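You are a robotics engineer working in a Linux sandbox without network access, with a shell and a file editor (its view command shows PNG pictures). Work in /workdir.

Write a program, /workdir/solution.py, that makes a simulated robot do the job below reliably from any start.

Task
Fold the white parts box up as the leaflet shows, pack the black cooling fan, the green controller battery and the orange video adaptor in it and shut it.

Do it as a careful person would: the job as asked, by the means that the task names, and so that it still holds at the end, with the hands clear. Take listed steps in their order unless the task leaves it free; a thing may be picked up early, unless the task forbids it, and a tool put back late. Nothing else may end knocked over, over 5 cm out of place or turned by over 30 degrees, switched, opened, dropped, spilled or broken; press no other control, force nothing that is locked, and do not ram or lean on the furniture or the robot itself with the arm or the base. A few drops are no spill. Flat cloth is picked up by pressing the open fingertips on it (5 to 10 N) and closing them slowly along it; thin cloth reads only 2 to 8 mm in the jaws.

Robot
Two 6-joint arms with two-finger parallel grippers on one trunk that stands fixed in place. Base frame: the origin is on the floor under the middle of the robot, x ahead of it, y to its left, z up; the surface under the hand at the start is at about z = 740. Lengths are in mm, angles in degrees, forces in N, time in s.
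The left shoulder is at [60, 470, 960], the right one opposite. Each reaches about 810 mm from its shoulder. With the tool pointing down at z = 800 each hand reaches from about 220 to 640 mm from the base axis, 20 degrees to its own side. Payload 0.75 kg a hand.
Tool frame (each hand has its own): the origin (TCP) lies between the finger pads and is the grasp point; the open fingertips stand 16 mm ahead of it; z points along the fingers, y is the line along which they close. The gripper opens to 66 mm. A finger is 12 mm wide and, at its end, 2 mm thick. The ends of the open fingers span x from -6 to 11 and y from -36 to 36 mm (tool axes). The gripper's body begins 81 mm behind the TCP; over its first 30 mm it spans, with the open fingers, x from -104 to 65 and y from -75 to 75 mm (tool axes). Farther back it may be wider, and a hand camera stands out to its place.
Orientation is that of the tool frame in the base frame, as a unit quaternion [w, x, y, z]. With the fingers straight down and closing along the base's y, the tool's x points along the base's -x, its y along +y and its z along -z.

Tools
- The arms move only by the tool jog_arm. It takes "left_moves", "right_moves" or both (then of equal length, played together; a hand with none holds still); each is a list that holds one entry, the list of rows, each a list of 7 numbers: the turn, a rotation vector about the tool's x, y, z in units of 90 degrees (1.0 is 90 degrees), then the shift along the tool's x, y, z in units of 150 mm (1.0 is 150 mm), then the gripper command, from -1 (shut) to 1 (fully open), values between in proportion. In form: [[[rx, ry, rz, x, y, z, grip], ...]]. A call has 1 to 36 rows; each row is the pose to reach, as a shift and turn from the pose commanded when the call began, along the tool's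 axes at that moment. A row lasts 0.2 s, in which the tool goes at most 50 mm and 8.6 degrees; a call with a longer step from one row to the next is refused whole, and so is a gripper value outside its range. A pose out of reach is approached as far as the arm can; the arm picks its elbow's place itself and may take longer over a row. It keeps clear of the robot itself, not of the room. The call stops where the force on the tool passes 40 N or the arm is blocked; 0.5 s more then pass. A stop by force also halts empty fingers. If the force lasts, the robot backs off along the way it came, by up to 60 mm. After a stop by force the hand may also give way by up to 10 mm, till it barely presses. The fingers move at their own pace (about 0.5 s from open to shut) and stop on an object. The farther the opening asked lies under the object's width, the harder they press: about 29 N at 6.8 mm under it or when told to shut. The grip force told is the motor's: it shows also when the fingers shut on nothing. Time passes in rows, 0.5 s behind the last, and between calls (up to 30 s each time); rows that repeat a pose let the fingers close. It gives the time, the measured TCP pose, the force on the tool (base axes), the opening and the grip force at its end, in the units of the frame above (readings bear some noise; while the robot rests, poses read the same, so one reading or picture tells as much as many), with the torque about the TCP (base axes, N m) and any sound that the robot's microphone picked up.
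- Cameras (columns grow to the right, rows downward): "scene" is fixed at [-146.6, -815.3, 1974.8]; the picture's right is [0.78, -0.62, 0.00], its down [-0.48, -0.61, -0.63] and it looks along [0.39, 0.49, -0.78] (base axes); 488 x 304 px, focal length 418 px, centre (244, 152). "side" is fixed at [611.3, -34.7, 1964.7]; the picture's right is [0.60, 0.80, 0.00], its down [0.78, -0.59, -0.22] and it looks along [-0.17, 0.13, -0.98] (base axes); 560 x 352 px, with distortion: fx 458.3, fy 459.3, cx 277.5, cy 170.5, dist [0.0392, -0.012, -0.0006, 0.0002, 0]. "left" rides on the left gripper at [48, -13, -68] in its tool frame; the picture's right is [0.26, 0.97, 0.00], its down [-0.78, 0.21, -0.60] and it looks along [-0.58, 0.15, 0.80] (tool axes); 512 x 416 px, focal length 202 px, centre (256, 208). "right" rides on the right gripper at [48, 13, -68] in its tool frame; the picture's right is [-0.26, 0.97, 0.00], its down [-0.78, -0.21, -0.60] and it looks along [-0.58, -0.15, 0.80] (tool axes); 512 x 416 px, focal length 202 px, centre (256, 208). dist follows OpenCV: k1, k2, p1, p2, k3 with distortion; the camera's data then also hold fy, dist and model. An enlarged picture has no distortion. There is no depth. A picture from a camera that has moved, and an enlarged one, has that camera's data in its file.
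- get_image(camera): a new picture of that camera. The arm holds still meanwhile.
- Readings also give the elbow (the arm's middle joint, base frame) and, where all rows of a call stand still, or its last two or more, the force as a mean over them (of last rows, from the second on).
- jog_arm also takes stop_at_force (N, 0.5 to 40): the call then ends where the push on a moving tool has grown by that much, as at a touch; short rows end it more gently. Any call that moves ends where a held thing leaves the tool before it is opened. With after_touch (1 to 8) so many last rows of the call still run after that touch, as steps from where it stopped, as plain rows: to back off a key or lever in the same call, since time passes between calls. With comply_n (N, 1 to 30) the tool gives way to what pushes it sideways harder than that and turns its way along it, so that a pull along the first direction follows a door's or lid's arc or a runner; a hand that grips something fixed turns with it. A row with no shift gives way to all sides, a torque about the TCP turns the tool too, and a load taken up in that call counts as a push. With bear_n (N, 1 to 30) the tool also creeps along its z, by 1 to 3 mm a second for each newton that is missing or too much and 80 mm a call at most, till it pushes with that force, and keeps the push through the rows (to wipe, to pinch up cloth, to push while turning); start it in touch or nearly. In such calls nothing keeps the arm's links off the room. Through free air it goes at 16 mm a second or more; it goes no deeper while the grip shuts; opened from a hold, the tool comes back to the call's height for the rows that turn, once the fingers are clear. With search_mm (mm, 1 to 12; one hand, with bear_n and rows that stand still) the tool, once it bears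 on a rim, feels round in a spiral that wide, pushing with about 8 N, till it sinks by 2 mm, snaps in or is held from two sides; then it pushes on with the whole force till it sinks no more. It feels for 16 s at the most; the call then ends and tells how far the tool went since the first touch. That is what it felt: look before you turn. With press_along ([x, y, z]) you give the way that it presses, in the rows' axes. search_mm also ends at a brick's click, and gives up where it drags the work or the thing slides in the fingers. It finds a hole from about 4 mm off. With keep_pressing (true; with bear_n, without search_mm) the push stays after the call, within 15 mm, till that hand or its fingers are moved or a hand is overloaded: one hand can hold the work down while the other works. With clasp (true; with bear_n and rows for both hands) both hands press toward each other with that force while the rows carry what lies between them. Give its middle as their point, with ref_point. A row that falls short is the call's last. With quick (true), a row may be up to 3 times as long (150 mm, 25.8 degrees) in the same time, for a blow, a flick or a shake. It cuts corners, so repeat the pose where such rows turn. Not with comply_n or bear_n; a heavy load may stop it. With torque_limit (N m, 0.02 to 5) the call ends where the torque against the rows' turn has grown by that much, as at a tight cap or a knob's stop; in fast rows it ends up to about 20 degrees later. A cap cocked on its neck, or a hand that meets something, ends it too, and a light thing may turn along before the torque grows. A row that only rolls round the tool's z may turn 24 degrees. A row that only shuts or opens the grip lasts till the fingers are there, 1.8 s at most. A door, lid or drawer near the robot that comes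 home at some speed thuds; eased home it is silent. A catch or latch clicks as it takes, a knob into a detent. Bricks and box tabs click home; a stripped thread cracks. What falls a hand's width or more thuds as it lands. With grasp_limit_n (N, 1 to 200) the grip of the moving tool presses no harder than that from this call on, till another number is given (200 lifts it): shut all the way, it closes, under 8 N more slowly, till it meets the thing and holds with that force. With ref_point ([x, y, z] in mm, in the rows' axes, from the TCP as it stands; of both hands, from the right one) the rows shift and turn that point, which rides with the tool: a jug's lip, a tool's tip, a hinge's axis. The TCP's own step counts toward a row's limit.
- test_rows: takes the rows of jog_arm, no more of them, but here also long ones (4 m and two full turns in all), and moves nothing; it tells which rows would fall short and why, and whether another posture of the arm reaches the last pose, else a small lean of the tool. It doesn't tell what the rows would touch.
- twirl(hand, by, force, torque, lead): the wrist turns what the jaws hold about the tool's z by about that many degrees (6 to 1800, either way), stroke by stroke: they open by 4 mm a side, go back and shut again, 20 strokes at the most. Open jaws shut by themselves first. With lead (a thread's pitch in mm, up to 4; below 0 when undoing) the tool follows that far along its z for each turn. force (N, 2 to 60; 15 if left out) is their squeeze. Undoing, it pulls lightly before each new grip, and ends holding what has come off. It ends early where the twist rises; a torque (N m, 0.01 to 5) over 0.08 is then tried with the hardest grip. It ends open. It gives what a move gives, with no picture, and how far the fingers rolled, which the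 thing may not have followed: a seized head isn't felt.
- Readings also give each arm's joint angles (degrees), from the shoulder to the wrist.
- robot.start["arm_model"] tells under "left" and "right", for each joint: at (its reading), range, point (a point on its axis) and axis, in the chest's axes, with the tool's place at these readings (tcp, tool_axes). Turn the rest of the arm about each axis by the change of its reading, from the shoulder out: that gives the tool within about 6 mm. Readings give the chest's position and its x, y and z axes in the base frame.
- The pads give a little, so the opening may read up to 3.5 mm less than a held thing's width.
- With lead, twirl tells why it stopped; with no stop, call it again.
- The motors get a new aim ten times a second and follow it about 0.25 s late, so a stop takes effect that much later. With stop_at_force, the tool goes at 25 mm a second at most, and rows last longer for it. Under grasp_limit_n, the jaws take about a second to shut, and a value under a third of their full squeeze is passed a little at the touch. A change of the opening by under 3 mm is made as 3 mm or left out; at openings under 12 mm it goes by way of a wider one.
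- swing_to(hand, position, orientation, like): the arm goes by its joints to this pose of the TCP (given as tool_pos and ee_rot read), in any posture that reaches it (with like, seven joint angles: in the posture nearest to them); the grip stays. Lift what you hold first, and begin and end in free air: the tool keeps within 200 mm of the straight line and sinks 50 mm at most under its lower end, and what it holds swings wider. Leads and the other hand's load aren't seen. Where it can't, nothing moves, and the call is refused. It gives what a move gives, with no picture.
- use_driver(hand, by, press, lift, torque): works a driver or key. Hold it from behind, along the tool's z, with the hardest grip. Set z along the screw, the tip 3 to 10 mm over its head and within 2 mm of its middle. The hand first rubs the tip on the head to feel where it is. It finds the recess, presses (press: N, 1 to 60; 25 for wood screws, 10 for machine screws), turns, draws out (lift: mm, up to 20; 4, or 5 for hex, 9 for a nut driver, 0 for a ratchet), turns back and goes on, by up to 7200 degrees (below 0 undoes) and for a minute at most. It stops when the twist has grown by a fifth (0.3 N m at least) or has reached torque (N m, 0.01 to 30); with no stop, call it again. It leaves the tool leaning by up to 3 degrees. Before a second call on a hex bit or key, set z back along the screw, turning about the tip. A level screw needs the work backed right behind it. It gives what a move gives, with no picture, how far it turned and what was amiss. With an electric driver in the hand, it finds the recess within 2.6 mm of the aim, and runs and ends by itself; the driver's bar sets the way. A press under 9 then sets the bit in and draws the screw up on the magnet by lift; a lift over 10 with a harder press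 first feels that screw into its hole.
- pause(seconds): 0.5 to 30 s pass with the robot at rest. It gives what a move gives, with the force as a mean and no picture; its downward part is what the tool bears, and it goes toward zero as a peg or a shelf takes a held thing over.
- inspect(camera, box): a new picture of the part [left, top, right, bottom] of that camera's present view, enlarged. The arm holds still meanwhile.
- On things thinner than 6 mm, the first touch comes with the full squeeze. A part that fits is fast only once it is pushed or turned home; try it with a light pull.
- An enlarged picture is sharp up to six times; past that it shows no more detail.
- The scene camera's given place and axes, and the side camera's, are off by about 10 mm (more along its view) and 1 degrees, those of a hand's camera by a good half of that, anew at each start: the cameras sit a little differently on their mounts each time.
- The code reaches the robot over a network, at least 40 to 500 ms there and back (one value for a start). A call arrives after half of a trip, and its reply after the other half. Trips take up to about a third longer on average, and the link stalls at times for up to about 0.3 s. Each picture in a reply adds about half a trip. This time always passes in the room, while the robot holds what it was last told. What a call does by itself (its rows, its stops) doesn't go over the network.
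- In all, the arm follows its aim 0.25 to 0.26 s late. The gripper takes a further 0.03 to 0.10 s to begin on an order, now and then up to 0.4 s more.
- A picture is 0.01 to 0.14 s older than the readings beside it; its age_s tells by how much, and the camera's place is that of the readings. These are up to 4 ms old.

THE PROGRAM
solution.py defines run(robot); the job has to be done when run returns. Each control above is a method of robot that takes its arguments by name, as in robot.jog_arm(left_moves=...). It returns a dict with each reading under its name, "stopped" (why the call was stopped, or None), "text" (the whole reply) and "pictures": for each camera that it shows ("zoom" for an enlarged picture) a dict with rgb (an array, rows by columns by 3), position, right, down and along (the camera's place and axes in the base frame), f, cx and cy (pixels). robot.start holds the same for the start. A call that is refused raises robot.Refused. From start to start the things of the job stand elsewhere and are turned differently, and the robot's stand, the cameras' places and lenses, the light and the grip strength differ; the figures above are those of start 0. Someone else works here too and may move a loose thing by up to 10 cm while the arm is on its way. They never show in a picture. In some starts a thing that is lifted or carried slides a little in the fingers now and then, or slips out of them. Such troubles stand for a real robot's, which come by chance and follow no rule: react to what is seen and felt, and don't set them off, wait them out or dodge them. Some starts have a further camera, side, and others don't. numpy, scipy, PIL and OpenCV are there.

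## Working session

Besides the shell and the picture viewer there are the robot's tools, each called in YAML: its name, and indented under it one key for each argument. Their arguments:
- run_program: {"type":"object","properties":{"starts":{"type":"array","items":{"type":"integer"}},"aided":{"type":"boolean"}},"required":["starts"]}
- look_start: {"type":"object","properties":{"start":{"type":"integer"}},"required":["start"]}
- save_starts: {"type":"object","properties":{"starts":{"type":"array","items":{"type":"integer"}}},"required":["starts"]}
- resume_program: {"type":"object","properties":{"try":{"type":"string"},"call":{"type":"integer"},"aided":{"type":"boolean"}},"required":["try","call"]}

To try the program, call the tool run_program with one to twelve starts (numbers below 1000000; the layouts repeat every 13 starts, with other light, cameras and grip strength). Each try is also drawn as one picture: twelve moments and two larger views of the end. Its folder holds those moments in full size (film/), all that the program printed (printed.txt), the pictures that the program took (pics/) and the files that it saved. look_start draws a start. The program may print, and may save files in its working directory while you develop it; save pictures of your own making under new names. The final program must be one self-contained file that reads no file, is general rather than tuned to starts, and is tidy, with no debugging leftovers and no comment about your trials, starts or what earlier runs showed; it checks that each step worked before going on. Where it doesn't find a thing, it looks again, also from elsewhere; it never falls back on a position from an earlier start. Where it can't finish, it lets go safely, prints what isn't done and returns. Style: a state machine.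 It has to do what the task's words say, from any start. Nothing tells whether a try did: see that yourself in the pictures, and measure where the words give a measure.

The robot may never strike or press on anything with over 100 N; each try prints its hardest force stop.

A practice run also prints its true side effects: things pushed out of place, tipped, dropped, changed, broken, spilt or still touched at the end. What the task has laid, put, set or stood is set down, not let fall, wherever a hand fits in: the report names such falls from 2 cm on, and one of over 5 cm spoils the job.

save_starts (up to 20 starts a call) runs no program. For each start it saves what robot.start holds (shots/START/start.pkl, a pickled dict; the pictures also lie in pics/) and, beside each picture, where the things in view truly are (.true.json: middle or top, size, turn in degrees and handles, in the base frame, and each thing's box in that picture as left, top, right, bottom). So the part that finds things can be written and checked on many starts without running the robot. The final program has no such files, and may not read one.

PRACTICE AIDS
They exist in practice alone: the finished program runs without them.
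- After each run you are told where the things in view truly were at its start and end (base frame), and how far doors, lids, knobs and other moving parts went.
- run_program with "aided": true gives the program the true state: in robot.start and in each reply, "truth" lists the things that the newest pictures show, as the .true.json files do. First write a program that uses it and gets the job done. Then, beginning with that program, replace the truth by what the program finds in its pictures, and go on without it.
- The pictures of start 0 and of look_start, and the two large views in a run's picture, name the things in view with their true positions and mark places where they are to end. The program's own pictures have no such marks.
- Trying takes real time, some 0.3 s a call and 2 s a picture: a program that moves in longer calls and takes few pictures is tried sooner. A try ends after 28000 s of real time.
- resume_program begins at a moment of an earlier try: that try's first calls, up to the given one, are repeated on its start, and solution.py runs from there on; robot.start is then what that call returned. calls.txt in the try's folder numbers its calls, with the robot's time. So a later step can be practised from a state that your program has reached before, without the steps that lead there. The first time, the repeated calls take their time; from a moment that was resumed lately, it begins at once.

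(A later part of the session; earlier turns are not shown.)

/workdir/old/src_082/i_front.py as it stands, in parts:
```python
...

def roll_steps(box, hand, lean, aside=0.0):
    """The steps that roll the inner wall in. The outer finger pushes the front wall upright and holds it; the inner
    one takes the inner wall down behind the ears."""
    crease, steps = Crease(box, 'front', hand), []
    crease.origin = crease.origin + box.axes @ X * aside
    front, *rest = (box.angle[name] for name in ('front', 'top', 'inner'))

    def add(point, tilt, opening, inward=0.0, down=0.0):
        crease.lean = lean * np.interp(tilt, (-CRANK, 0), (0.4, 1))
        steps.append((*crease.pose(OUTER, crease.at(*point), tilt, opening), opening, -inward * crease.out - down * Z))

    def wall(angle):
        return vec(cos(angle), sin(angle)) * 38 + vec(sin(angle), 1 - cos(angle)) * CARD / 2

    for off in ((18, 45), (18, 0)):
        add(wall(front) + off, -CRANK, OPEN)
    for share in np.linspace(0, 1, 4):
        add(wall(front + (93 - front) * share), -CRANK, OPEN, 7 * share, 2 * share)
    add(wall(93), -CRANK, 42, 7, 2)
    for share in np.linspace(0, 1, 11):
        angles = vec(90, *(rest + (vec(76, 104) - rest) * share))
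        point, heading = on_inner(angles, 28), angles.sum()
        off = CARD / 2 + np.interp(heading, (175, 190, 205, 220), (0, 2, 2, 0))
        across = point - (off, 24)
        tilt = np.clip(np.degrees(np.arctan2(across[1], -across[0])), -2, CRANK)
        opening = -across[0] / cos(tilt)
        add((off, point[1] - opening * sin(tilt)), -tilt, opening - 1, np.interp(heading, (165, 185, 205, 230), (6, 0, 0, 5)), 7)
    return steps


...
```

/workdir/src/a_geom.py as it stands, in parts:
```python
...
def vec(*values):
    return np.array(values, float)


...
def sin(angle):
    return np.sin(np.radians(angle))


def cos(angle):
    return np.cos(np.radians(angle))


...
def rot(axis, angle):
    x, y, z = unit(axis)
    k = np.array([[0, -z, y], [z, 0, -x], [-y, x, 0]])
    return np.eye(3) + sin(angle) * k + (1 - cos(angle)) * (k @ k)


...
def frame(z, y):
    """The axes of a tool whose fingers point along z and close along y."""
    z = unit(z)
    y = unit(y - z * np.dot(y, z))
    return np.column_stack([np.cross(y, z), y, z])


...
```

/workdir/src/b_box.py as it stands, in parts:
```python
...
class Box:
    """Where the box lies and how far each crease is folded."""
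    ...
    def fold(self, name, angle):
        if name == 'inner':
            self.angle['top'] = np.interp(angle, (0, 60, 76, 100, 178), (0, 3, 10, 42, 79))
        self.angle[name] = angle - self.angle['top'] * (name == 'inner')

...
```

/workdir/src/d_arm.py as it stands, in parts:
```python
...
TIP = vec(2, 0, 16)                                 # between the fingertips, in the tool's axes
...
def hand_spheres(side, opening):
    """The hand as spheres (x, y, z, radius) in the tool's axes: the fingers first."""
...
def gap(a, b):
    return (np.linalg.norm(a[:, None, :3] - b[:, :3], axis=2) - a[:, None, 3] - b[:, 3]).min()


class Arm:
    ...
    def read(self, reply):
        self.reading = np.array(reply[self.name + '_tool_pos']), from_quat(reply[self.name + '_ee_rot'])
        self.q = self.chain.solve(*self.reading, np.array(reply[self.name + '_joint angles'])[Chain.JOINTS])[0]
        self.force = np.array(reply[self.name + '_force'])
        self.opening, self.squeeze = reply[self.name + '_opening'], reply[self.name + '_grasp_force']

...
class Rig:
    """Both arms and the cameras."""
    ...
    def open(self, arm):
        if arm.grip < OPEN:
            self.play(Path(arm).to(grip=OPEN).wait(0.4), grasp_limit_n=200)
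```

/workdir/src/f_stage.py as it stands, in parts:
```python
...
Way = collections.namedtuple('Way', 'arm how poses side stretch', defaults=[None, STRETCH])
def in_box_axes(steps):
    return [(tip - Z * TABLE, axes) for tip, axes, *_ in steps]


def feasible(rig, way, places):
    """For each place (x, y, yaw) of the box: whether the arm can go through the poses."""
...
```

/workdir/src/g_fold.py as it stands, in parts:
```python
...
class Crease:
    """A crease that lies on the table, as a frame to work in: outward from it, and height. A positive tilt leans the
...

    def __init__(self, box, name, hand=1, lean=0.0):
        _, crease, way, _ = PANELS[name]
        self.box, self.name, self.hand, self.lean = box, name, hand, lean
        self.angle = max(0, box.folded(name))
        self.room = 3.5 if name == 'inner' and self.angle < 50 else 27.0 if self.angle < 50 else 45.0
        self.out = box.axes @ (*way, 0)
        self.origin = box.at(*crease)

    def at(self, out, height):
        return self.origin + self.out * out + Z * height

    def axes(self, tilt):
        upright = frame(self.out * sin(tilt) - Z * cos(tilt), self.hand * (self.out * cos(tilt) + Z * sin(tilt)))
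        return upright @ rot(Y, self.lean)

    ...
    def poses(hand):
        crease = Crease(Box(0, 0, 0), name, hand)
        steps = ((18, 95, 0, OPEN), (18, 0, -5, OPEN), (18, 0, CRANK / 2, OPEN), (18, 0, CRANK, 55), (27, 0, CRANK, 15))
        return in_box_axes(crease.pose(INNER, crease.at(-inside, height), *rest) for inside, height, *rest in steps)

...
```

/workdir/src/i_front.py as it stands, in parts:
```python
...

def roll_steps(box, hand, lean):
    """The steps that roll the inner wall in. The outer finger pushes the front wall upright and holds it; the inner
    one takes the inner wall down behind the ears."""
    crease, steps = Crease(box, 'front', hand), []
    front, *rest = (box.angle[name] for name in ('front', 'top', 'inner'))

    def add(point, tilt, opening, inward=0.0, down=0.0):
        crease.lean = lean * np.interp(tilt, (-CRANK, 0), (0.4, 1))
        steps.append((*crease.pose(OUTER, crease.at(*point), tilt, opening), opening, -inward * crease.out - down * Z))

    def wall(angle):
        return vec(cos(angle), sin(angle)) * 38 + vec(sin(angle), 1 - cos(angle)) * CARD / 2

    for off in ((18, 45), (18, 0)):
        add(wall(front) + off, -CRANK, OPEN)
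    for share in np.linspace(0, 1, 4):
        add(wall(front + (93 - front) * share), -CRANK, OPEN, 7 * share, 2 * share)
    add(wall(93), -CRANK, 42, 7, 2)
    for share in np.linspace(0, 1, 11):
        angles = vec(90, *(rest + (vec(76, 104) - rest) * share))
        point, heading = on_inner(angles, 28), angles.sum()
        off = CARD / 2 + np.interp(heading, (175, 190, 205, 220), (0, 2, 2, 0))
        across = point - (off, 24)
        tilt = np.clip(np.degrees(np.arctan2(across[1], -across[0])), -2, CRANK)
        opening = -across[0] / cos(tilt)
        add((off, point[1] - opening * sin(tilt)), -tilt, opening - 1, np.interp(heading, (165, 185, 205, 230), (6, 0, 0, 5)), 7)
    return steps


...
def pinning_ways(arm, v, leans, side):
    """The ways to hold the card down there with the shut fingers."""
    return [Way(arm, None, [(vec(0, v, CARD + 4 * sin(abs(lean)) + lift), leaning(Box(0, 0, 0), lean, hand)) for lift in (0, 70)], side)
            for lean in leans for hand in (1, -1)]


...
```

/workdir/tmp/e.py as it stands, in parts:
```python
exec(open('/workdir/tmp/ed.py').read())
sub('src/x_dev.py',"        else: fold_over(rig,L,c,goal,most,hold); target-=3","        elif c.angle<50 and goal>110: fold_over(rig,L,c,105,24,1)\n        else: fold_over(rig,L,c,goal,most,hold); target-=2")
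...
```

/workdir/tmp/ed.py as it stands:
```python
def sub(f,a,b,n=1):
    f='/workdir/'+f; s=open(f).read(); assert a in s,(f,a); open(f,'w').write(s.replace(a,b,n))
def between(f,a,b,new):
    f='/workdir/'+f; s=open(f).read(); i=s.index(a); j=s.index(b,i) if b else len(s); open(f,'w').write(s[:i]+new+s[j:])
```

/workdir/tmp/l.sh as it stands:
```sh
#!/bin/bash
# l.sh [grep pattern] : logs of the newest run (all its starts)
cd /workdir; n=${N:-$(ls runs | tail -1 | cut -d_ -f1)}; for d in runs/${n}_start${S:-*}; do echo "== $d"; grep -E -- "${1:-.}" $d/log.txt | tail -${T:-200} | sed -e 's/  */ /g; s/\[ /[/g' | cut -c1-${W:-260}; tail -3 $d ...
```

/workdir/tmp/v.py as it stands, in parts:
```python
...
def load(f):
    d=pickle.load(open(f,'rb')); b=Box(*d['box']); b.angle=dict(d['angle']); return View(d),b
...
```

```bash
cd /workdir && cat src/c_vision.py
```

```text
# ---------------------------------------------------------------- vision

class View:
    """A picture, with the place and the axes (right, down, along) of its camera."""

    def __init__(self, picture, place=None, axes=None):
        self.rgb, self.focal = picture['rgb'], picture['f']
        self.centre = vec(picture['cx'], picture['cy']) - 0.5
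        told = np.column_stack([picture['right'], picture['down'], picture['along']])
        self.place = np.array(picture['position'], float) if place is None else place
        self.axes = orthonormal(told) if axes is None else axes
        grey = cv2.GaussianBlur(self.rgb.astype(np.float32).mean(2), (0, 0), 0.7)
        self.grey = grey / np.percentile(grey, 88)
        dark = cv2.morphologyEx(np.uint8(self.grey < 0.38), cv2.MORPH_OPEN, np.ones((7, 7), np.uint8))
        self.usable = cv2.erode(1 - dark, np.ones((7, 7), np.uint8), borderValue=0)
        self.slope = np.dstack([cv2.Sobel(self.grey, cv2.CV_32F, *d, scale=1 / 8) for d in ((1, 0), (0, 1))])
        self.slope *= self.usable[..., None] / (np.linalg.norm(self.slope, axis=2, keepdims=True) + 0.03)

    def project(self, points):
        seen = (points - self.place) @ self.axes
        return seen[..., :2] / np.maximum(seen[..., 2:], 1.0) * self.focal + self.centre

    def ray_to(self, pixels, height):
        """Where the rays through these pixels reach that height."""
        rays = np.concatenate([(pixels - self.centre) / self.focal, np.ones_like(pixels[..., :1])], -1) @ self.axes.T
        return self.place + rays * (height - self.place[2]) / np.minimum(rays[..., 2:], -1e-3)

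    def sample(self, image, pixels, order=1):
        return map_coordinates(image, [pixels[..., 1], pixels[..., 0]], order=order)

    def normals(self, points, tangents, darker):
        """The edges' pixels, and their normals in the picture, toward the darker side."""
        pixels = self.project(points)
        normals = unit(self.project(points + tangents * 0.3) - pixels + 1e-9)[:, ::-1] * (1, -1)
        side = ((self.project(points + darker * 0.3) - pixels) * normals).sum(1)
        return pixels, normals * np.where(side < 0, -1, 1)[:, None]

    def steps(self, pixels, normals, certain, reach, masked=True, least=0.02):
        """How far along its normal the picture's edge lies from each pixel (nan if there is none)."""
        offsets = np.arange(-reach - 0.75, reach + 0.76, 0.25)
        line = pixels[:, None] + normals[:, None] * offsets[:, None]
        grey = self.sample(self.grey, line)
        drop = grey[:, :-4] - grey[:, 4:]
        drop = np.where(certain[:, None], drop, np.abs(drop))
        if masked:
            drop *= self.sample(self.usable, line[:, 2:-2], 0)
        before, here, after = drop[:, :-2], drop[:, 1:-1], drop[:, 2:]
        peaks = (here >= before) & (here > after) & (here > least)
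        score = peaks * np.minimum(here, 4 * least) * np.exp(-(offsets[3:-3] / reach) ** 2)
        best = score.argmax(1)
        return np.where(score.max(1) > 0, offsets[3:-3][best], np.nan)

    def leverage(self, points, normals):
        """By how many pixels along its normal each point moves for a millimetre in the room."""
        seen = (points - self.place) @ self.axes
        depth = np.maximum(seen[:, 2:], 1.0)
        return np.c_[normals, -(normals * seen[:, :2] / depth).sum(1)] * self.focal / depth @ self.axes.T

    def move(self, shift, turn):
        self.place, self.axes = self.place + shift, from_rotvec(turn) @ self.axes


def twist_columns(points, leverage, pivot):
    """Pixels moved for a shift (mm) and for a turn about the pivot (degrees)."""
    return np.c_[leverage, np.radians(np.cross(points - pivot, leverage))]


def robust_step(J, offsets, reach, prior, moved):
    """One Gauss-Newton step that ignores stray edges and keeps the total near zero by the prior's information."""
    found = ~np.isnan(offsets)
    J, offsets, step = J[found], offsets[found], np.zeros(len(moved))
    noise = max(0.7, reach / 3)
    for _ in range(4):
        weight = 1 / (noise ** 2 + (offsets - J @ step) ** 2) ** 2 * noise ** 2
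        information = J.T @ (J * weight[:, None])
        step = np.linalg.solve(information + prior, J.T @ (weight * offsets) - prior @ moved)
    return step, information


class EdgeMap:
    """The edges of a view, blurred to about that many millimetres, for scoring guesses. Edges at the known points
    count for nothing, and a guess loses the toll wherever it expects an edge."""

    def __init__(self, view, box, blur, known=(), toll=0.0):
        self.view, free = view, view.usable.copy()
        scale = view.focal / np.linalg.norm(box.middle - view.place)
        for pixel in np.clip(view.project(np.reshape(known, (-1, 3))), -99, 9999).round().astype(int).tolist():
            cv2.circle(free, pixel, 3, 0, -1)
        x, y = np.moveaxis(view.slope, 2, 0)
        layers = np.dstack([x, y, x * x - y * y, 2 * x * y, np.full_like(x, -toll)]) * free[..., None]
        self.layers = np.pad(cv2.GaussianBlur(layers, (0, 0), max(0.8, 0.6 * blur * scale)), ((1, 1), (1, 1), (0, 0)))

    def score(self, box, names, shifts=np.zeros((1, 3)), every=1):
        """How well these panels of the box fit the picture, for each of the shifts."""
        view = self.view
        points, tangents, darker, certain, _ = (column[::every] for column in box.edges(view.place, names))
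        (x, y), pixels = view.normals(points, tangents, darker)[1].T, view.project(points + shifts[:, None])
        length = np.minimum(np.linalg.norm(view.project(points + tangents) - view.project(points), axis=1), 1)
        pattern = [-x * certain, -y * certain, (x * x - y * y) * ~certain, 2 * x * y * ~certain, np.ones_like(x)]
        column, row = np.moveaxis(np.clip(pixels + 1.5, 0, vec(*self.layers.shape[1::-1]) - 1).astype(int), 2, 0)
        return np.einsum('spk,kp->s', self.layers[row, column], pattern * length)


def search_box(view, box, shift, turn, step, count=1, names=PANELS):
    """The best places for the box within that shift and turn of where it is thought to be."""
    edges, steps, turns = EdgeMap(view, box, step), np.arange(-(shift // step), shift // step + 1) * step, step / 3
    shifts, found = np.stack(np.meshgrid(steps, steps, [0.0]), -1).reshape(-1, 3), []
    for yaw in box.yaw + np.arange(-(turn // turns), turn // turns + 1) * turns:
        score = edges.score(box.placed(*box.middle[:2], yaw), names, shifts, 1 + int(step // 4))
        found.append((score.max(), *(box.middle + shifts[score.argmax()])[:2], yaw))
    return [box.placed(*place) for _, *place in sorted(found, reverse=True)[:count]]


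def search_angle(view, box, name, low, high):
    """Sets a crease to the angle within that range which fits the picture best."""
    (R, t), (points, _, cut) = box.frames()[name], SAMPLES[name]
    others = box.edges(view.place, [other for other in PANELS if other not in CARRIED[name]])[0]
    edges, scores = EdgeMap(view, box, 1.5, np.r_[others, points[~cut] @ R.T + t], 0.15), {}
    for angle in np.arange(low, high + 1, 2.0):
        box.fold(name, angle)
        scores[angle] = edges.score(box, CARRIED[name])[0]
    box.fold(name, max(scores, key=scores.get))


def loose_panels(doubts):
    return [name for name in CREASES if any(name in CARRIED['top' if other == 'inner' else other] for other in doubts)]


def box_prior(box, doubts, shift):
    """The information held beforehand on the box's shift, its turn and its creases."""
    creases = [8.0 if name in doubts else 2.5 if box.angle[name] > 8 else 1.0 for name in CREASES]
    return np.diag(1 / np.r_[shift, shift, 0.8, 0.2, 0.2, shift / 3, creases] ** 2)


def box_columns(box, points, leverage, owners):
    """Pixels moved for a shift of the box, for a turn, and for folding at each crease."""
    return np.c_[twist_columns(points, leverage, box.middle), (box.turning(points, owners) * leverage).sum(2).T]


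class Fit:
    """A box, moved and folded till it fits the picture, and how well it does."""

    def __init__(self, view, box, doubts):
        view, prior = copy.copy(view), box_prior(box, doubts, 4.0)
        moved = np.zeros(len(prior))
        for reach in (5, 4, 3, 2, 2):
            points, leverage, offsets, self.owners = measure_edges(view, box, reach)
            step = robust_step(box_columns(box, points, leverage, self.owners), offsets, reach, prior, moved)[0]
            moved += step
            box.middle[:2], box.yaw = box.middle[:2] + step[:2], box.yaw + step[5]
            for name, change in zip(CREASES, step[6:]):
                box.angle[name] += change
            tilt = -vec(*step[3:5], 0)
            view.move(np.cross(np.radians(tilt), view.place - box.middle) - Z * step[2], tilt)
        self.box, self.fitting = box, np.abs(offsets) < 1.0
        self.count = self.fitting.sum()
        self.share, self.score = self.count / max(len(offsets), 1), 3 * self.count - len(offsets)

    def shows(self, name):
        """Whether the picture bears out the angle of that crease."""
        fitting = self.fitting[np.isin(self.owners, CARRIED[name])]
        return fitting.sum() >= max(20, 0.62 * len(fitting))


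def best_fit(fits):
    return max(fits, key=lambda fit: fit.score)


def fit_box(view, box, doubts, shift, turn):
    """The box as the view shows it, within that shift and turn of where it is thought to be. doubts: the range of
    angles for each crease that has been worked on."""
    steady, fits = [name for name in PANELS if name not in loose_panels(doubts)], []
    for names in [PANELS] + [steady] * bool(doubts):
        for guess in search_box(view, box, shift, turn, 4 if shift < 50 else 8, 2 if shift < 50 else 4, names):
            guess = search_box(view, guess, min(shift, 5), min(turn, 1.5), 1.5, 1, names)[0]
            if doubts and names is PANELS:
                fits.append(Fit(view, guess.placed(*guess.place), doubts))
            for name, limits in list(doubts.items()) * min(2, len(doubts)):
                search_angle(view, guess, name, *limits)
            fits.append(Fit(view, guess, doubts))
    return best_fit(fits)


def recognise_box(view, box, doubts):
    """Fits the box to the view: farther off if it does not fit nearby, and with other angles where a panel does not."""
    fit = fit_box(view, box, doubts, 28, 9)
    if fit.share < 0.75 or fit.count < 150:
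        fit = best_fit([fit, fit_box(view, box, doubts, 130, 33)])
    for name in CREASES * 2:
        worked = name in doubts or name != 'top' and box.folded(name) > 8
        if worked and fit.share > 0.35 and not fit.shows(name):
            trial = fit.box.placed(*fit.box.place)
            limits = (-6, 182 if name == 'inner' else 100) if name in doubts else box.folded(name) + vec(-25, 25)
            search_angle(view, trial, name, *limits)
            if abs(trial.folded(name) - fit.box.folded(name)) > 3:
                trial = Fit(view, trial, [name, *doubts])
                if trial.shows(name) and trial.score > fit.score + 20 and trial.count > fit.count + 12:
                    fit = trial
    return fit


def vagueness(view, box, doubts):
    """How uncertain the box's place and the doubtful creases would stay after a picture from there."""
    points, tangents, darker, certain, owners = box.edges(view.place)
    pixels, normals = view.normals(points, tangents, darker)
    weight, frames = view.sample(view.usable, pixels, 0) * np.where(certain, 0.3, 0.12), box.frames()
    for name in loose_panels(doubts):
        weight[owners == name] *= np.minimum(2.5 * np.abs(unit(view.place - points[owners == name]) @ frames[name][0][:, 2]), 1)
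    J = box_columns(box, points, view.leverage(points, normals), owners) * weight[:, None]
    spread = np.sqrt(np.diag(np.linalg.inv(J.T @ J + box_prior(box, doubts, 15.0))))
    return spread[[0, 1, 5, 5]].sum() + sum(spread[6 + CREASES.index(name)] for name in doubts) / 2


def measure_edges(view, box, reach):
    """The box's edges in the picture: points, leverage, distance to the true edge, and panels."""
    points, tangents, darker, certain, names = box.edges(view.place)
    pixels, normals = view.normals(points, tangents, darker)
    use = view.sample(view.usable, pixels, 0) > 0
    offsets = view.steps(pixels[use], normals[use], certain[use], reach)
    return points[use], view.leverage(points[use], normals[use]), offsets, names[use]


def fit_camera(view, box, reaches):
    """Moves the view's camera till the box fits its picture. Gives the number of edge points that fit,
    their share, and the information that they hold."""
    prior, moved = np.diag(1 / vec(40, 40, 40, 8, 8, 8) ** 2), np.zeros(6)
    for reach in reaches:
        points, leverage, offsets, _ = measure_edges(view, box, reach)
        step, information = robust_step(-twist_columns(points, leverage, view.place), offsets, reach, prior, moved)
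        view.move(step[:3], step[3:])
        moved += step
    fitting = np.sum(np.abs(offsets) < 0.8)
    return fitting, fitting / max(len(offsets), 1), information


def finger_outline(opening):
    """The outline of the fingertips as the hand's camera sees it, in the tool's axes."""
    rows = []
    for side in (-1, 1):
        inside = vec(0, side * (opening / 2 + 2), 6)
        for start, way, lengths in (((7.0, 0.3, 16), (0.213, 0.414, -1), np.arange(2, 30, 1.5)),
                                    ((-3.2, 0, 16), (-0.324, 0.081, -1), np.arange(2, 30, 1.5)),
                                    ((-3.2, 0, 16), (1, 0, 0), np.linspace(1.5, 8.7, 6))):
            for length in lengths:
                point = (np.add(start, np.multiply(way, length)) + Y * opening / 2) * (1, side, 1)
                rows.append([*point, *np.multiply(way, (1, side, 1)), *(inside - point)])
    return np.hsplit(np.array(rows), 3)


def fit_mount(shots, place, axes):
    """Where a hand's camera sits on the tool, from pictures of the fingers, and the share of their outline that
    fits. shots: (picture, opening)."""
    prior, fits = np.diag(1 / vec(9, 6, 9, 0.4, 0.4, 0.4) ** 2), []
    for depth in (0, -12, 12):
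        views = [(View(picture, place + depth * axes[:, 2], axes), finger_outline(w)) for picture, w in shots]
        moved = np.r_[depth * axes[:, 2], 0, 0, 0]
        for reach in (16, 16, 12, 8, 5, 3, 2, 2):
            rows, offsets = [], []
            for view, (points, tangents, darker) in views:
                pixels, normals = view.normals(points, tangents, darker)
                offsets.append(view.steps(pixels, normals, np.ones(len(points), bool), reach, False, 0.1))
                rows.append(-twist_columns(points, view.leverage(points, normals), view.place))
            step = robust_step(np.vstack(rows), np.concatenate(offsets), reach, prior, moved)[0]
            moved += step
            for view, _ in views:
                view.move(step[:3], step[3:])
        fits.append((view.place, view.axes, np.mean(np.abs(np.concatenate(offsets)) < 0.8)))
    return max(fits, key=lambda fit: fit[2])



def colour_masks(view, name):
    """Where the picture has the thing's colour, by a strict measure and by looser ones."""
    colours = cv2.GaussianBlur(view.rgb.astype(np.float32), (0, 0), 0.6) + 4
    red, green, blue = np.moveaxis(colours / np.median(colours[view.usable > 0], axis=0), 2, 0)
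    if name == 'battery':
        return [(green > level * red) & (green > 1.04 * blue) for level in (1.5, 1.28, 1.15)]
    if name == 'adaptor':
        return [(red > level * blue) & (red > 1.3 * green) for level in (2.2, 1.7)]
    return [np.maximum(np.maximum(red, green), blue) < level for level in (0.4, 0.5, 0.6, 0.7)]


def fit_item(view, name, outline, floor):
    """The thing whose shape comes nearest to that outline in the picture, and by how many pixels it misses. Blur
    makes the outline a little wider or narrower all round."""
    def misfit(place):
        beyond = (view.project(Item(name, *place, floor).corners()) @ ways).max(0) - (outline @ ways).max(0) - 0.5
        return beyond - 0.7 * beyond.mean()

    ways = np.c_[cos(np.arange(0, 360, 10)), sin(np.arange(0, 360, 10))].T
    (x, y), _, yaw = cv2.minAreaRect(np.float32(view.ray_to(outline, TABLE + floor + HEIGHT / 2)[:, :2]))
    fit = min((least_squares(misfit, (x, y, yaw + turn), method='lm', max_nfev=40) for turn in (0, 90)), key=lambda fit: fit.cost)
    return Item(name, *fit.x, floor), np.sqrt(np.mean(fit.fun ** 2))


def find_item(view, name, box):
    """The thing where the picture shows it whole, or None."""
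    (length, width, *_), fits = THINGS[name], []
    for mask in colour_masks(view, name):
        mask = cv2.morphologyEx(np.uint8(mask), cv2.MORPH_CLOSE, np.ones((3, 3), np.uint8))
        for contour in cv2.findContours(mask, cv2.RETR_EXTERNAL, cv2.CHAIN_APPROX_NONE)[0]:
            outline = contour[:, 0].astype(float)
            footprint = view.ray_to(outline, TABLE + HEIGHT / 2)
            short, long = sorted(cv2.minAreaRect(np.float32(footprint[:, :2]))[1])
            solid = cv2.contourArea(contour) > max(150, 0.8 * cv2.contourArea(cv2.convexHull(contour)))
            if solid and 0.85 * width < short and 0.85 * length < long < length + 36:
                floor = CARD * Item(name, *footprint.mean(0)[:2], 0).inside(box)
                item, miss = fit_item(view, name, outline, floor)
                hub, ring = (view.sample(view.grey, view.project(item.middle + Z * HEIGHT + radius * np.r_[[X, Y, -X, -Y]]))
                             for radius in (6, 17))
                if name != 'fan' or np.median(hub) > 1.6 * np.median(ring):
                    fits.append((miss / (0.5 + 1.2 * view.focal / np.linalg.norm(item.middle - view.place)), item))
    miss, item = min(fits, key=lambda fit: fit[0], default=(1, None))
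    return item if miss < 1 else None
```

```bash
cd /workdir && cat tmp/ed.py && python3 - <<'E'
exec(open('tmp/ed.py').read())
sub('src/g_fold.py',"def __init__(self, box, name, hand=1, lean=0.0):","def __init__(self, box, name, hand=1, lean=0.0, aside=0.0):")
sub('src/g_fold.py',"self.origin = box.at(*crease)\n","self.origin = box.at(*crease) + np.cross(Z, self.out) * aside\n")
sub('src/i_front.py',"def roll_steps(box, hand, lean):","def roll_steps(box, hand, lean, aside=0.0):")
sub('src/i_front.py',"crease, steps = Crease(box, 'front', hand), []","crease, steps = Crease(box, 'front', hand, lean, aside), []")
E
cat > tmp/two.py <<'E'
import glob,os,sys,json,pickle,time
os.chdir('/workdir/tmp')
exec(''.join(open(f).read() for f in sorted(glob.glob('/workdir/src/[a-w]_*.py'))))
np.set_printoptions(precision=0,suppress=True,linewidth=200)
class Fake:
    class Refused(Exception): pass
    def __init__(s,n): s.start=pickle.load(open(f'/workdir/shots/{n}/start.pkl','rb'))
Rig.restate=lambda *a:None
rig=Rig(Fake(0)); box=Box(0,0,0)
for n in ('side+','side-','front ear+','front ear-','back ear+','back ear-'): box.fold(n,84)
box.fold('front',52); box.fold('inner',88)
G=np.array([(x,y,w) for x in range(300,520,10) for y in range(-60,260,10) for w in (-10,0,10)],float)
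def hs(arm,tip,axes,w):
    h=hand_spheres(arm.side,w); return np.c_[tip+(h[:,:3]-TIP)@axes.T,h[:,3]]
rolls=[]
for u0 in (-40,-20,0,20,40):
  for lean in (-30,-15,0,15,30):
    for hand in (-1,1):
        s=roll_steps(box,hand,lean,u0); w=Way(rig.right,(hand,lean,u0),in_box_axes([s[i] for i in (0,1,5,10,14,-1)]),-Y)
        f=feasible(rig,w,G)
        if f.sum()>10: rolls.append((w,f,hs(rig.right,*w.poses[-1],10)))
print(len(rolls))
pin=np.any([feasible(rig,w,G) for w in pinning_ways(rig.left,170,(0,20,35),Y)],0)
pr=[]
for u1 in (-70,-50,50,70):
  for az in (60,90,120,150):
    for lean in (15,25,35):
      for roll in range(0,360,30):
        d=vec(cos(az),sin(az),0); axes=frame(-d*sin(lean)-Z*cos(lean),rot(Z,roll)@X); tip=vec(u1,-73,48)
        w=Way(rig.left,(u1,az,lean,roll),[(tip,axes),(tip+Z*35,axes)],Y); f=feasible(rig,w,G)&pin
        if f.sum()>10: pr.append((w,f,hs(rig.left,tip,axes,0)))
print(len(pr))
res=[]
for w,f,a in rolls:
    for w2,f2,b in pr:
        n=(f&f2).sum()
        if n>10:
            g=gap(a,b)
            if g>5: res.append((n,g,w.how,w2.how,G[f&f2].mean(0),w.poses[-1][1][:,2]*10))
for lo in (5,15,25,35):
    print('gap>',lo)
    for r in sorted([r for r in res if r[1]>lo],key=lambda r:-r[0])[:12]: print(r[0],round(r[1]),*r[2:])
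E
OMP_NUM_THREADS=1 python3 tmp/two.py
```

```text
def sub(f,a,b,n=1):
    f='/workdir/'+f; s=open(f).read(); assert a in s,(f,a); open(f,'w').write(s.replace(a,b,n))
def between(f,a,b,new):
    f='/workdir/'+f; s=open(f).read(); i=s.index(a); j=s.index(b,i) if b else len(s); open(f,'w').write(s[:i]+new+s[j:])
25
576
gap> 5
368 6 (-1, -15, 40) (-70, 120, 25, 270) [374.   6.  -1.] [  3.  -0. -10.]
312 11 (-1, -15, 40) (-70, 120, 25, 300) [381.   6.  -1.] [  3.  -0. -10.]
304 7 (-1, -15, 40) (-70, 120, 35, 30) [404. -17.  -0.] [  3.  -0. -10.]
292 11 (-1, -15, 40) (-70, 120, 35, 120) [407. -18.  -1.] [  3.  -0. -10.]
290 5 (-1, -15, 40) (-70, 120, 35, 90) [406. -16.   0.] [  3.  -0. -10.]
285 9 (-1, 0, 20) (-70, 120, 25, 270) [364.  -4.  -2.] [  0.  -0. -10.]
284 9 (-1, 0, 40) (-50, 120, 25, 270) [343.  -4.  -2.] [  0.  -0. -10.]
283 17 (-1, -15, 40) (-70, 120, 35, 300) [409. -18.  -1.] [  3.  -0. -10.]
274 10 (-1, 0, 40) (-70, 90, 35, 120) [362. -16.  -2.] [  0.  -0. -10.]
268 8 (-1, 0, 40) (-70, 90, 35, 30) [362. -16.  -1.] [  0.  -0. -10.]
266 9 (-1, -15, 40) (-70, 120, 35, 0) [411. -17.  -0.] [  3.  -0. -10.]
266 7 (-1, -15, 40) (-50, 150, 35, 120) [393.   1.  -2.] [  3.  -0. -10.]
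gap> 15
283 17 (-1, -15, 40) (-70, 120, 35, 300) [409. -18.  -1.] [  3.  -0. -10.]
260 17 (-1, 0, 40) (-70, 90, 35, 300) [364. -17.  -2.] [  0.  -0. -10.]
243 16 (-1, 0, 40) (-70, 90, 35, 270) [358. -24.   1.] [  0.  -0. -10.]
229 16 (-1, 0, 40) (-50, 120, 25, 300) [352.  -5.  -2.] [  0.  -0. -10.]
228 17 (-1, 0, 40) (-70, 120, 25, 270) [359. -11.  -3.] [  0.  -0. -10.]
227 16 (-1, 0, 20) (-70, 120, 25, 300) [372.  -6.  -2.] [  0.  -0. -10.]
221 24 (-1, -15, 40) (-70, 150, 25, 300) [384.  12.  -3.] [  3.  -0. -10.]
219 18 (-1, 0, 40) (-70, 90, 25, 300) [352.  -6.  -2.] [  0.  -0. -10.]
214 27 (-1, -15, 40) (-70, 150, 35, 120) [410.  -5.  -3.] [  3.  -0. -10.]
210 18 (-1, -15, 40) (-70, 150, 25, 120) [386.  12.  -2.] [  3.  -0. -10.]
195 21 (-1, 0, 20) (-70, 120, 35, 300) [398. -27.  -1.] [  0.  -0. -10.]
192 21 (-1, 0, 40) (-50, 120, 35, 300) [378. -27.  -2.] [  0.  -0. -10.]
gap> 25
214 27 (-1, -15, 40) (-70, 150, 35, 120) [410.  -5.  -3.] [  3.  -0. -10.]
176 35 (-1, 0, 40) (-70, 120, 25, 300) [367. -12.  -3.] [  0.  -0. -10.]
162 30 (-1, 0, 40) (-70, 120, 35, 30) [387. -30.  -2.] [  0.  -0. -10.]
157 32 (-1, 0, 40) (-70, 120, 35, 120) [389. -32.  -2.] [  0.  -0. -10.]
145 27 (-1, 0, 20) (-70, 150, 25, 300) [377.  -0.  -4.] [  0.  -0. -10.]
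145 40 (-1, 0, 40) (-70, 120, 35, 300) [393. -32.  -2.] [  0.  -0. -10.]
144 33 (-1, 0, 40) (-70, 120, 35, 60) [392. -32.  -2.] [  0.  -0. -10.]
144 27 (-1, 0, 40) (-50, 150, 25, 300) [357.   1.  -4.] [  0.  -0. -10.]
130 30 (-1, 0, 20) (-70, 150, 35, 120) [403. -18.  -4.] [  0.  -0. -10.]
130 27 (-1, 15, 40) (-70, 90, 35, 120) [350. -29.  -4.] [ -3.  -0. -10.]
129 27 (-1, 0, 40) (-70, 120, 35, 0) [396. -32.  -2.] [  0.  -0. -10.]
129 30 (-1, 0, 40) (-50, 150, 35, 120) [382. -17.  -4.] [  0.  -0. -10.]
gap> 35
176 35 (-1, 0, 40) (-70, 120, 25, 300) [367. -12.  -3.] [  0.  -0. -10.]
145 40 (-1, 0, 40) (-70, 120, 35, 300) [393. -32.  -2.] [  0.  -0. -10.]
110 38 (-1, 15, 40) (-50, 120, 25, 300) [342. -22.  -5.] [ -3.  -0. -10.]
108 40 (-1, 0, 40) (-70, 150, 25, 300) [373.  -7.  -5.] [  0.  -0. -10.]
103 38 (-1, 15, 20) (-70, 120, 25, 300) [361. -23.  -5.] [ -3.  -0. -10.]
96 40 (-1, 0, 40) (-70, 150, 25, 120) [376.  -7.  -5.] [  0.  -0. -10.]
95 36 (-1, 15, 40) (-50, 120, 35, 30) [359. -37.  -3.] [ -3.  -0. -10.]
95 37 (-1, 15, 40) (-50, 120, 35, 120) [359. -37.  -4.] [ -3.  -0. -10.]
93 48 (-1, -30, -40) (70, 90, 35, 150) [396. 100.   9.] [ 5. -0. -9.]
90 36 (-1, 15, 20) (-70, 120, 35, 30) [378. -38.  -3.] [ -3.  -0. -10.]
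89 37 (-1, 15, 20) (-70, 120, 35, 120) [378. -39.  -4.] [ -3.  -0. -10.]
88 50 (-1, 0, 40) (-70, 150, 35, 120) [399. -26.  -5.] [  0.  -0. -10.]
```

```bash
cd /workdir && python3 - <<'E'
exec(open('tmp/ed.py').read())
between('tmp/two.py',"for u1 in","print(len(pr))","""for u1 in (-70,-55):
  for az in (90,105,120,135):
    for lean in (15,25,35):
      for roll in (0,180):
       for op in (0,66):
        d=vec(cos(az),sin(az),0); c=np.cross(d,Z); axes=frame(-d*sin(lean)-Z*cos(lean),rot(Z,roll)@c); tip=vec(u1,-73,48)-c*op/2
        w=Way(rig.left,(u1,az,lean,roll,op),[(tip,axes),(tip+Z*35,axes)],Y); f=feasible(rig,w,G)&pin
        if f.sum()>10: pr.append((w,f,hs(rig.left,tip,axes,op)))
""")
sub('tmp/two.py',"for u0 in (-40,-20,0,20,40)","for u0 in (0,20,40)")
sub('tmp/two.py',"for lo in (5,15,25,35)","for lo in (15,25,35)")
E
OMP_NUM_THREADS=1 python3 tmp/two.py; OMP_NUM_THREADS=1 timeout 500 python3 tmp/dry.py 0 2 | cut -c1-1500
```

```text
15
96
gap> 15
204 20 (-1, 0, 40) (-70, 105, 35, 0, 0) [379. -24.  -2.] [  0.  -0. -10.]
202 17 (-1, 0, 40) (-55, 120, 35, 0, 0) [376. -27.  -1.] [  0.  -0. -10.]
171 21 (-1, 0, 20) (-70, 135, 35, 0, 0) [399. -22.  -2.] [  0.  -0. -10.]
170 18 (-1, -15, 40) (-70, 135, 35, 0, 66) [419.  -9.  -3.] [  3.  -0. -10.]
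162 30 (-1, 0, 40) (-70, 120, 35, 0, 0) [387. -30.  -2.] [  0.  -0. -10.]
162 26 (-1, 0, 40) (-55, 135, 35, 0, 0) [382. -24.  -3.] [  0.  -0. -10.]
154 21 (-1, 0, 40) (-70, 120, 25, 0, 0) [371. -13.  -3.] [  0.  -0. -10.]
144 18 (-1, 15, 20) (-70, 90, 35, 180, 0) [362. -30.  -2.] [ -3.  -0. -10.]
141 19 (-1, 15, 40) (-55, 90, 35, 180, 0) [346. -29.  -3.] [ -3.  -0. -10.]
140 16 (-1, 15, 40) (-55, 90, 35, 0, 0) [345. -29.  -3.] [ -3.  -0. -10.]
139 15 (-1, 0, 40) (-55, 135, 25, 0, 0) [367.  -7.  -4.] [  0.  -0. -10.]
137 18 (-1, 15, 0) (-70, 120, 35, 0, 0) [384. -33.  -2.] [ -3.  -0. -10.]
gap> 25
162 30 (-1, 0, 40) (-70, 120, 35, 0, 0) [387. -30.  -2.] [  0.  -0. -10.]
162 26 (-1, 0, 40) (-55, 135, 35, 0, 0) [382. -24.  -3.] [  0.  -0. -10.]
136 26 (-1, 0, 40) (-70, 105, 35, 180, 0) [389. -22.  -6.] [  0.  -0. -10.]
122 40 (-1, 0, 40) (-70, 135, 35, 0, 0) [395. -28.  -3.] [  0.  -0. -10.]
119 25 (-1, 15, 20) (-70, 105, 35, 0, 0) [371. -34.  -3.] [ -3.  -0. -10.]
117 30 (-1, 15, 40) (-55, 105, 35, 0, 0) [354. -32.  -3.] [ -3.  -0. -10.]
101 30 (-1, 0, 40) (-70, 135, 25, 0, 0) [381. -13.  -5.] [  0.  -0. -10.]
100 27 (-1, 15, 0) (-70, 135, 35, 0, 0) [392. -31.  -4.] [ -3.  -0. -10.]
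94 31 (-1, 15, 20) (-55, 135, 35, 0, 0) [375. -33.  -5.] [ -3.  -0. -10.]
91 30 (-1, 0, 40) (-70, 120, 35, 0, 66) [405. -34.  -3.] [  0.  -0. -10.]
90 36 (-1, 15, 20) (-70, 120, 35, 0, 0) [378. -38.  -3.] [ -3.  -0. -10.]
87 27 (-1, 15, 20) (-70, 120, 25, 0, 0) [366. -25.  -5.] [ -3.  -0. -10.]
gap> 35
122 40 (-1, 0, 40) (-70, 135, 35, 0, 0) [395. -28.  -3.] [  0.  -0. -10.]
90 36 (-1, 15, 20) (-70, 120, 35, 0, 0) [378. -38.  -3.] [ -3.  -0. -10.]
86 40 (-1, 15, 40) (-55, 120, 35, 0, 0) [362. -39.  -3.] [ -3.  -0. -10.]
81 35 (-1, 15, 40) (-55, 105, 35, 180, 0) [360. -27.  -8.] [ -3.  -0. -10.]
78 40 (-1, 15, 40) (-70, 105, 35, 0, 0) [365. -37.  -4.] [ -3.  -0. -10.]
63 50 (-1, 15, 40) (-55, 135, 35, 0, 0) [370. -36.  -6.] [ -3.  -0. -10.]
61 40 (-1, 0, 40) (-70, 135, 35, 0, 66) [410. -30.  -7.] [  0.  -0. -10.]
60 45 (-1, 15, 20) (-70, 135, 35, 0, 0) [388. -39.  -5.] [ -3.  -0. -10.]
60 44 (-1, 15, 40) (-70, 120, 25, 0, 0) [363. -31.  -6.] [ -3.  -0. -10.]
56 54 (-1, 15, 40) (-70, 120, 35, 0, 0) [372. -41.  -4.] [ -3.  -0. -10.]
56 40 (-1, 15, 40) (-55, 135, 25, 0, 0) [358. -24.  -8.] [ -3.  -0. -10.]
55 38 (-1, 0, 40) (-70, 135, 35, 180, 0) [409. -33.  -6.] [  0.  -0. -10.]
0: 15s carry battery L lean 40 skew 0 lift 26 to [ 330. -110.]; [Lpinch [390. 225. -15.]]; carry fan R lean 0 skew 0 lift 26 to [ 330. -250.]; [Lpinch [390.  75.   5.]]; roll R (-1, -30); [Lpinch [390.  75. -10.]]; raise (-1, 1) -1; [Lpinch [345.  30.   5.]]; carry battery R lean 20 skew 0 lift 58 to [305.  58.]; carry adaptor R lean 20 skew 0 lift 110 to [379.  64.]; carry fan R lean 0 skew 0 lift 58 to [348.   1.]; shut; DONE
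2: 26s [Rpush [544. 300. 177.]]; [Lpush [495. 302. 177.]]; [Lpinch [450. 300. 195.]]; [Lpinch [405. 330. 195.]]; [Lpinch [405. 285. 205.]]; carry fan R lean 0 skew 0 lift 26 to [ 330. -250.]; [Lpinch [405. 255. 170.]]; roll L (1, 0); [Lpinch [360. 360. 195.]]; [Lpinch [360.  30. 360.]]; raise (-1, 1) -1; carry battery R lean 20 skew 0 lift 110 to [323.  61.]; carry adaptor R lean 20 skew 0 lift 58 to [397.  61.]; carry fan R lean 0 skew 0 lift 58 to [360.   1.]; shut; DONE
```

```bash
cd /workdir && N=086 T=400 W=150 tmp/l.sh 'see.*(back ear.=|side.=)' | sed -e 's/see #[0-9]* n[0-9]* //' | awk '{printf "%s | ", $0} END {print ""}' | sed -e 's/[0-9]*s [01]\.[0-9]* d\[[^]]*\] -*[0-9.]* //g' | cut -c1-3800; N=086 T=1 tmp/l.sh STATE; N=086 S=9 T=8 W=200 tmp/l.sh 'folded|planned 146|A inside' | head -3;  grep -A3 'planned 146' runs/086_start9/log.txt runs/086_start0/log.txt | cut -d- -f2- | cut -c1-170 | head -24
```

```text
== runs/086_start0 | side-=25-0  | side-=70-0  | side-=81-1  | side-=82-0  | side+=28-0  | side+=78-1  | side-=69-0 back ear-=78-0  | side-=71-1 back ear-=79-0  | side+=64-0 back ear+=77-0  | side+=66-1 back ear+=80-1  | side-=77-1 front ear-=74-0  | side+=79-1  | side+=73-1 front ear+=72+1  | side+=62+8 front ear+=88-16 front ear-=88-14 front=63+1 inner=76-1 WRONG | side+=79-0 front ear-=88-14 front=63+4 inner=76-5 WRONG | side+=79-1 side-=82+0 front ear+=128-40 front=63+2 inner=95-2 WRONG | side+=79-0 side-=82-0 front=63-1 inner=103+2 REJECTED ['side-'] | side+=79+11 side-=82-11 front=63+27 inner=103+76 REJECTED ['front', 'inner', 'side+'] | side+=79-1 side-=82+0 front=63-0 inner=103+1  | side+=79+3 side-=82+2 front=64-0 inner=104-0 REJECTED ['side-'] | side+=79-0 side-=82-0 front=64-1 inner=104-2  | side+=79-1  | side+=86+0 side-=86+6 front=86-0 inner=134-15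 REJECTED ['front', 'inner', 'side+', 'side-'] | side+=86-6 side-=86-2 front=86-19 inner=134-21 REJECTED ['front', 'inner', 'side+', 'side-'] | side+=86-12 side-=86+6 front=86-34 inner=133+49 REJECTED ['front', 'inner', 'side+', 'side-'] | side+=86+4 side-=86+6 front=86-46 inner=133-63 REJECTED ['front', 'inner', 'side+', 'side-'] | side+=86+1 side-=86-12 front=86+6 inner=133+45 REJECTED ['front', 'inner', 'side+', 'side-'] | side+=86-18 side-=86+5 front=86-12 inner=133-31 REJECTED ['front', 'inner', 'side+', 'side-'] | side+=86-25 side-=86+6 front=86-30 inner=133-67 REJECTED ['front', 'inner', 'side+', 'side-'] | side+=86+6 side-=86+6 front=86-32 inner=133-7 REJECTED ['front', 'inner', 'side+', 'side-'] | side+=86-4 side-=86-5 front=86-17 inner=133+35 REJECTED ['front', 'inner', 'side+', 'side-'] | side+=86-10 side-=86-5 front=86-18 inner=133-31 REJECTED ['front', 'inner', 'side+', 'side-'] | side+=86-8 side-=86-5 front=85-21 inner=133-30 REJECTED ['front', 'inner', 'side+', 'side-'] | side+=86+6 side-=86-12 front=85-8 inner=133+10 REJECTED ['front', 'inner', 'side+', 'side-'] | side+=86-3 side-=86-12 front=85-7 inner=133-5 REJECTED ['front', 'inner', 'side+', 'side-'] | side+=86-12 side-=86-12 front=85-19 inner=133-3 REJECTED ['front', 'inner', 'side+', 'side-'] | side+=86-14 side-=86-2 front=85+4 inner=133+47 REJECTED ['front', 'inner', 'side+', 'side-'] | side+=86-19 side-=86+4 front=85-14 inner=133-27 REJECTED ['front', 'inner', 'side+', 'side-'] | side+=86+6 side-=86-13 front=85+9 inner=132-8 REJECTED ['front', 'inner', 'side+', 'side-'] | side+=86-8 side-=86-0 front=85-21 inner=132-30 REJECTED ['front', 'inner', 'side+', 'side-'] | side+=86-8 side-=86-5 front=85-21 inner=132-30 REJECTED ['front', 'inner', 'side+', 'side-'] | side+=86-5 side-=86-7 front=85-0 inner=132-1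 REJECTED ['front', 'inner', 'side+', 'side-'] | side+=86-17 side-=86+6 front=85+11 inner=132+11 REJECTED ['front', 'inner', 'side+', 'side-'] | side+=86+14 side-=86+6 front=85-23 inner=132-52 REJECTED ['front', 'inner', 'side+', 'side-'] | side+=86+7 side-=86-14 front=85-25 inner=132+39 REJECTED ['front', 'inner', 'side+', 'side-'] | side+=86-6 side-=86-2 front=85-6 inner=132-27 REJECTED ['front', 'inner', 'side+', 'side-'] | side+=86-3 side-=86-3 front=85-20 inner=132-30 REJECTED ['front', 'inner', 'side+', 'side-'] | side+=86+6 side-=86-13 front=85-27 inner=132-6 REJECTED ['front', 'inner', 'side+', 'side-'] | side+=86+1 side-=86-6 front=85+4 inner=131+42 REJECTED ['front', 'inner', 'side+', 'side-'] | side+=86-16 side-=86-5 front=85-11 inner=131-30 REJECTED ['front', 'inner', 'side+', 'side-'] | side+=86+4 side-=86+9 front=85-20 inner=131+9 REJECTED ['front', 'inner', 'side+', 'side-'] | side+=86-25 side-=86-6 front=85+8 inner=131+43 REJECTED ['front', 'inner', 'side+', 'side-'] | Not done: stopped while rolling the inner wall in: dev stop | == runs/086_start1 | side-=24-0  | side-=67-5 WRONG | side-
== runs/086_start0
1461s STATE roll_in #439 cpu 486
Not done: stopped while rolling the inner wall in: dev stop
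== runs/086_start1
1852s STATE fold_lid_flaps #660 cpu 387
Not done: stopped while folding the lid's wings and flap in: folding the wing+ did not work in 14 tries
== runs/086_start2
282s STATE fold_sides #126 cpu 49
Not done: stopped while folding the sides up: dev stop
== runs/086_start4
1270s STATE roll_in #485 cpu 190
Not done: stopped while rolling the inner wall in: rolling the wall in did not work in 6 tries
== runs/086_start9
1355s STATE roll_in #530 cpu 233
Not done: stopped while rolling the inner wall in: rolling the wall in did not work in 6 tries
== runs/086_start9
855s A inside 4.9 z 2.1 tilt 24.0
870s A inside 43.7 z 4.8 tilt -0.0
runs/086_start9/log.txt:356s planned 146 inside 45.0 w 26.1
356s #160 folded: [413, 190, 741] 178 side+=139 front ear+=-10 back ear+=-10 | l e[-2.8  0.  -0.7] F[-14   6  16] w25.2 g2.8
356s       A inside 39.0 z 3.4 tilt 42.5
   !! #162 stopped in row 1 (left hand): the force on the tool passed its limit at 40 N  F[ 2.4 -1.6  0. ] [-0.3  0.7 -0.5]
-
runs/086_start9/log.txt:879s planned 146 inside 40.8 w 23.6
879s #365 folded: [366, 249, 742] 174 front ear+=83 front ear-=82 top=73 inner=81 | l e[-0.7  3.2 -2. ] F[-3  7 20] w20.7 g0.0
879s       A inside 38.4 z 2.9 tilt 42.5
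884s #367 released: [367, 247, 742] 174 front ear+=68 front ear-=70 top=38 inner=51 | l e[-1.2  2.5 -1.2] F[-1  0 -6] w65.9 g0.0
-
runs/086_start0/log.txt:256s planned 146 inside 45.0 w 26.1
256s #105 folded: [444, 237, 741] 10 side-=140 front ear-=-12 back ear-=-12 | l e[-1.8  0.8 -0.2] F[-13   2  15] w25.3 g3.3
256s       A inside 40.2 z 3.6 tilt 42.6
262s #107 released: [446, 238, 742] 10 side-=81 | l e[ 0.7 -0.4  0.1] F[ 1  0 -6] w66.0 g0.1
-
runs/086_start0/log.txt:653s planned 146 inside 41.9 w 24.3
653s #249 folded: [379, 295, 742] -4 front ear+=85 front ear-=85 top=77 inner=80 | l e[-1.   0.6 -1.5] F[ 2 -2 23] w21.1 g0.1
653s       A inside 40.3 z 3.7 tilt 42.0
659s #251 released: [378, 296, 742] -4 front ear+=72 front ear-=74 front=2 top=41 inner=54 | l e[-0.4 -0.8  0.8] F[ 1  0 -7] w65.5 g0.0
```

```bash
cd /workdir && N=086 S=2 T=45 W=200 tmp/l.sh
```

```text
== runs/086_start2
2s STATE calibrate #2 cpu 1
143s misfit [0.6 0.8 0.6 1.6 0.9 0.7 1.3 1.1 0.9 0.7 0.7 0.8 0.5 0.6 0.5 0.6 0.5 0.7 1. 1.1] [-0.5 -0.6 0.1 1.1 -1.2 1.2 -0. 1.2 0.5 -0.2 0.7 0. 1.2 -0.2 0.9 -0.2 0. -0. ] [0. 0.1 0. 0.5 -1.8 0.5 -0.2
151s see #59 n337 0.91 d[0.8 -0.6] 0.2 
151s shift [2.8 0.9 0.5]
151s STATE find_things #60 cpu 18
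154s items #62 battery 3/-0 adaptor 6/0
155s items #64 battery 3/-1 adaptor 7/1
158s items #66 battery 3/-1 adaptor 5/1 fan 1/0
158s STATE gather #66 cpu 18
158s STATE fold_sides #66 cpu 18
158s #66 --- slide right push [0. 306. 3.2] to [543.4 269.9 177.7]: [539, 210, 741] 177 
167s see #68 hov n94 0.82 d[-0.3 -0.6] -0.0 
183s see #81 n384 0.95 d[0.7 -0.5] -0.6 
183s #81 --- slide left push [-139.6 44. 3.2] to [525.1 257. 176. ]: [546, 254, 742] 176 
195s see #84 hov n40 1.00 d[-1.4 -1.1] -0.6 REJECTED []
200s see #86 n228 0.88 d[-0.1 0.4] -0.6 
222s see #98 n342 0.90 d[0.4 0. ] -0.2 
222s #98 --- slide right push [0. 306. 3.2] to [526.3 314.9 176.3]: [520, 255, 742] 176 
232s see #101 hov n100 0.85 d[1.9 -0.5] 0.1 
252s see #115 n401 0.94 d[0.2 -0.9] -0.8 
252s MISHAP the box cannot be brought to where it can be worked on
252s STATE fold_sides #115 cpu 32
262s see #118 n343 0.93 d[0.7 -0.5] -0.8 
262s MISHAP the box cannot be brought to where it can be worked on
262s STATE fold_sides #118 cpu 35
267s see #120 n275 0.90 d[0.4 0.2] -0.7 
267s MISHAP the box cannot be brought to where it can be worked on
267s STATE fold_sides #120 cpu 39
272s see #122 n267 0.91 d[0. -0.2] -0.7 
272s MISHAP the box cannot be brought to where it can be worked on
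272s STATE fold_sides #122 cpu 42
278s see #124 n326 0.94 d[-0.6 -0.3] -0.6 
278s MISHAP the box cannot be brought to where it can be worked on
278s STATE fold_sides #124 cpu 46
282s see #126 n399 0.95 d[0.2 -0.7] -0.9 
282s MISHAP the box cannot be brought to where it can be worked on
282s STATE fold_sides #126 cpu 49
286s see #128 n321 0.93 d[0.4 -0.3] -0.8 
286s MISHAP the box cannot be brought to where it can be worked on
Not done: stopped while folding the sides up: dev stop
```

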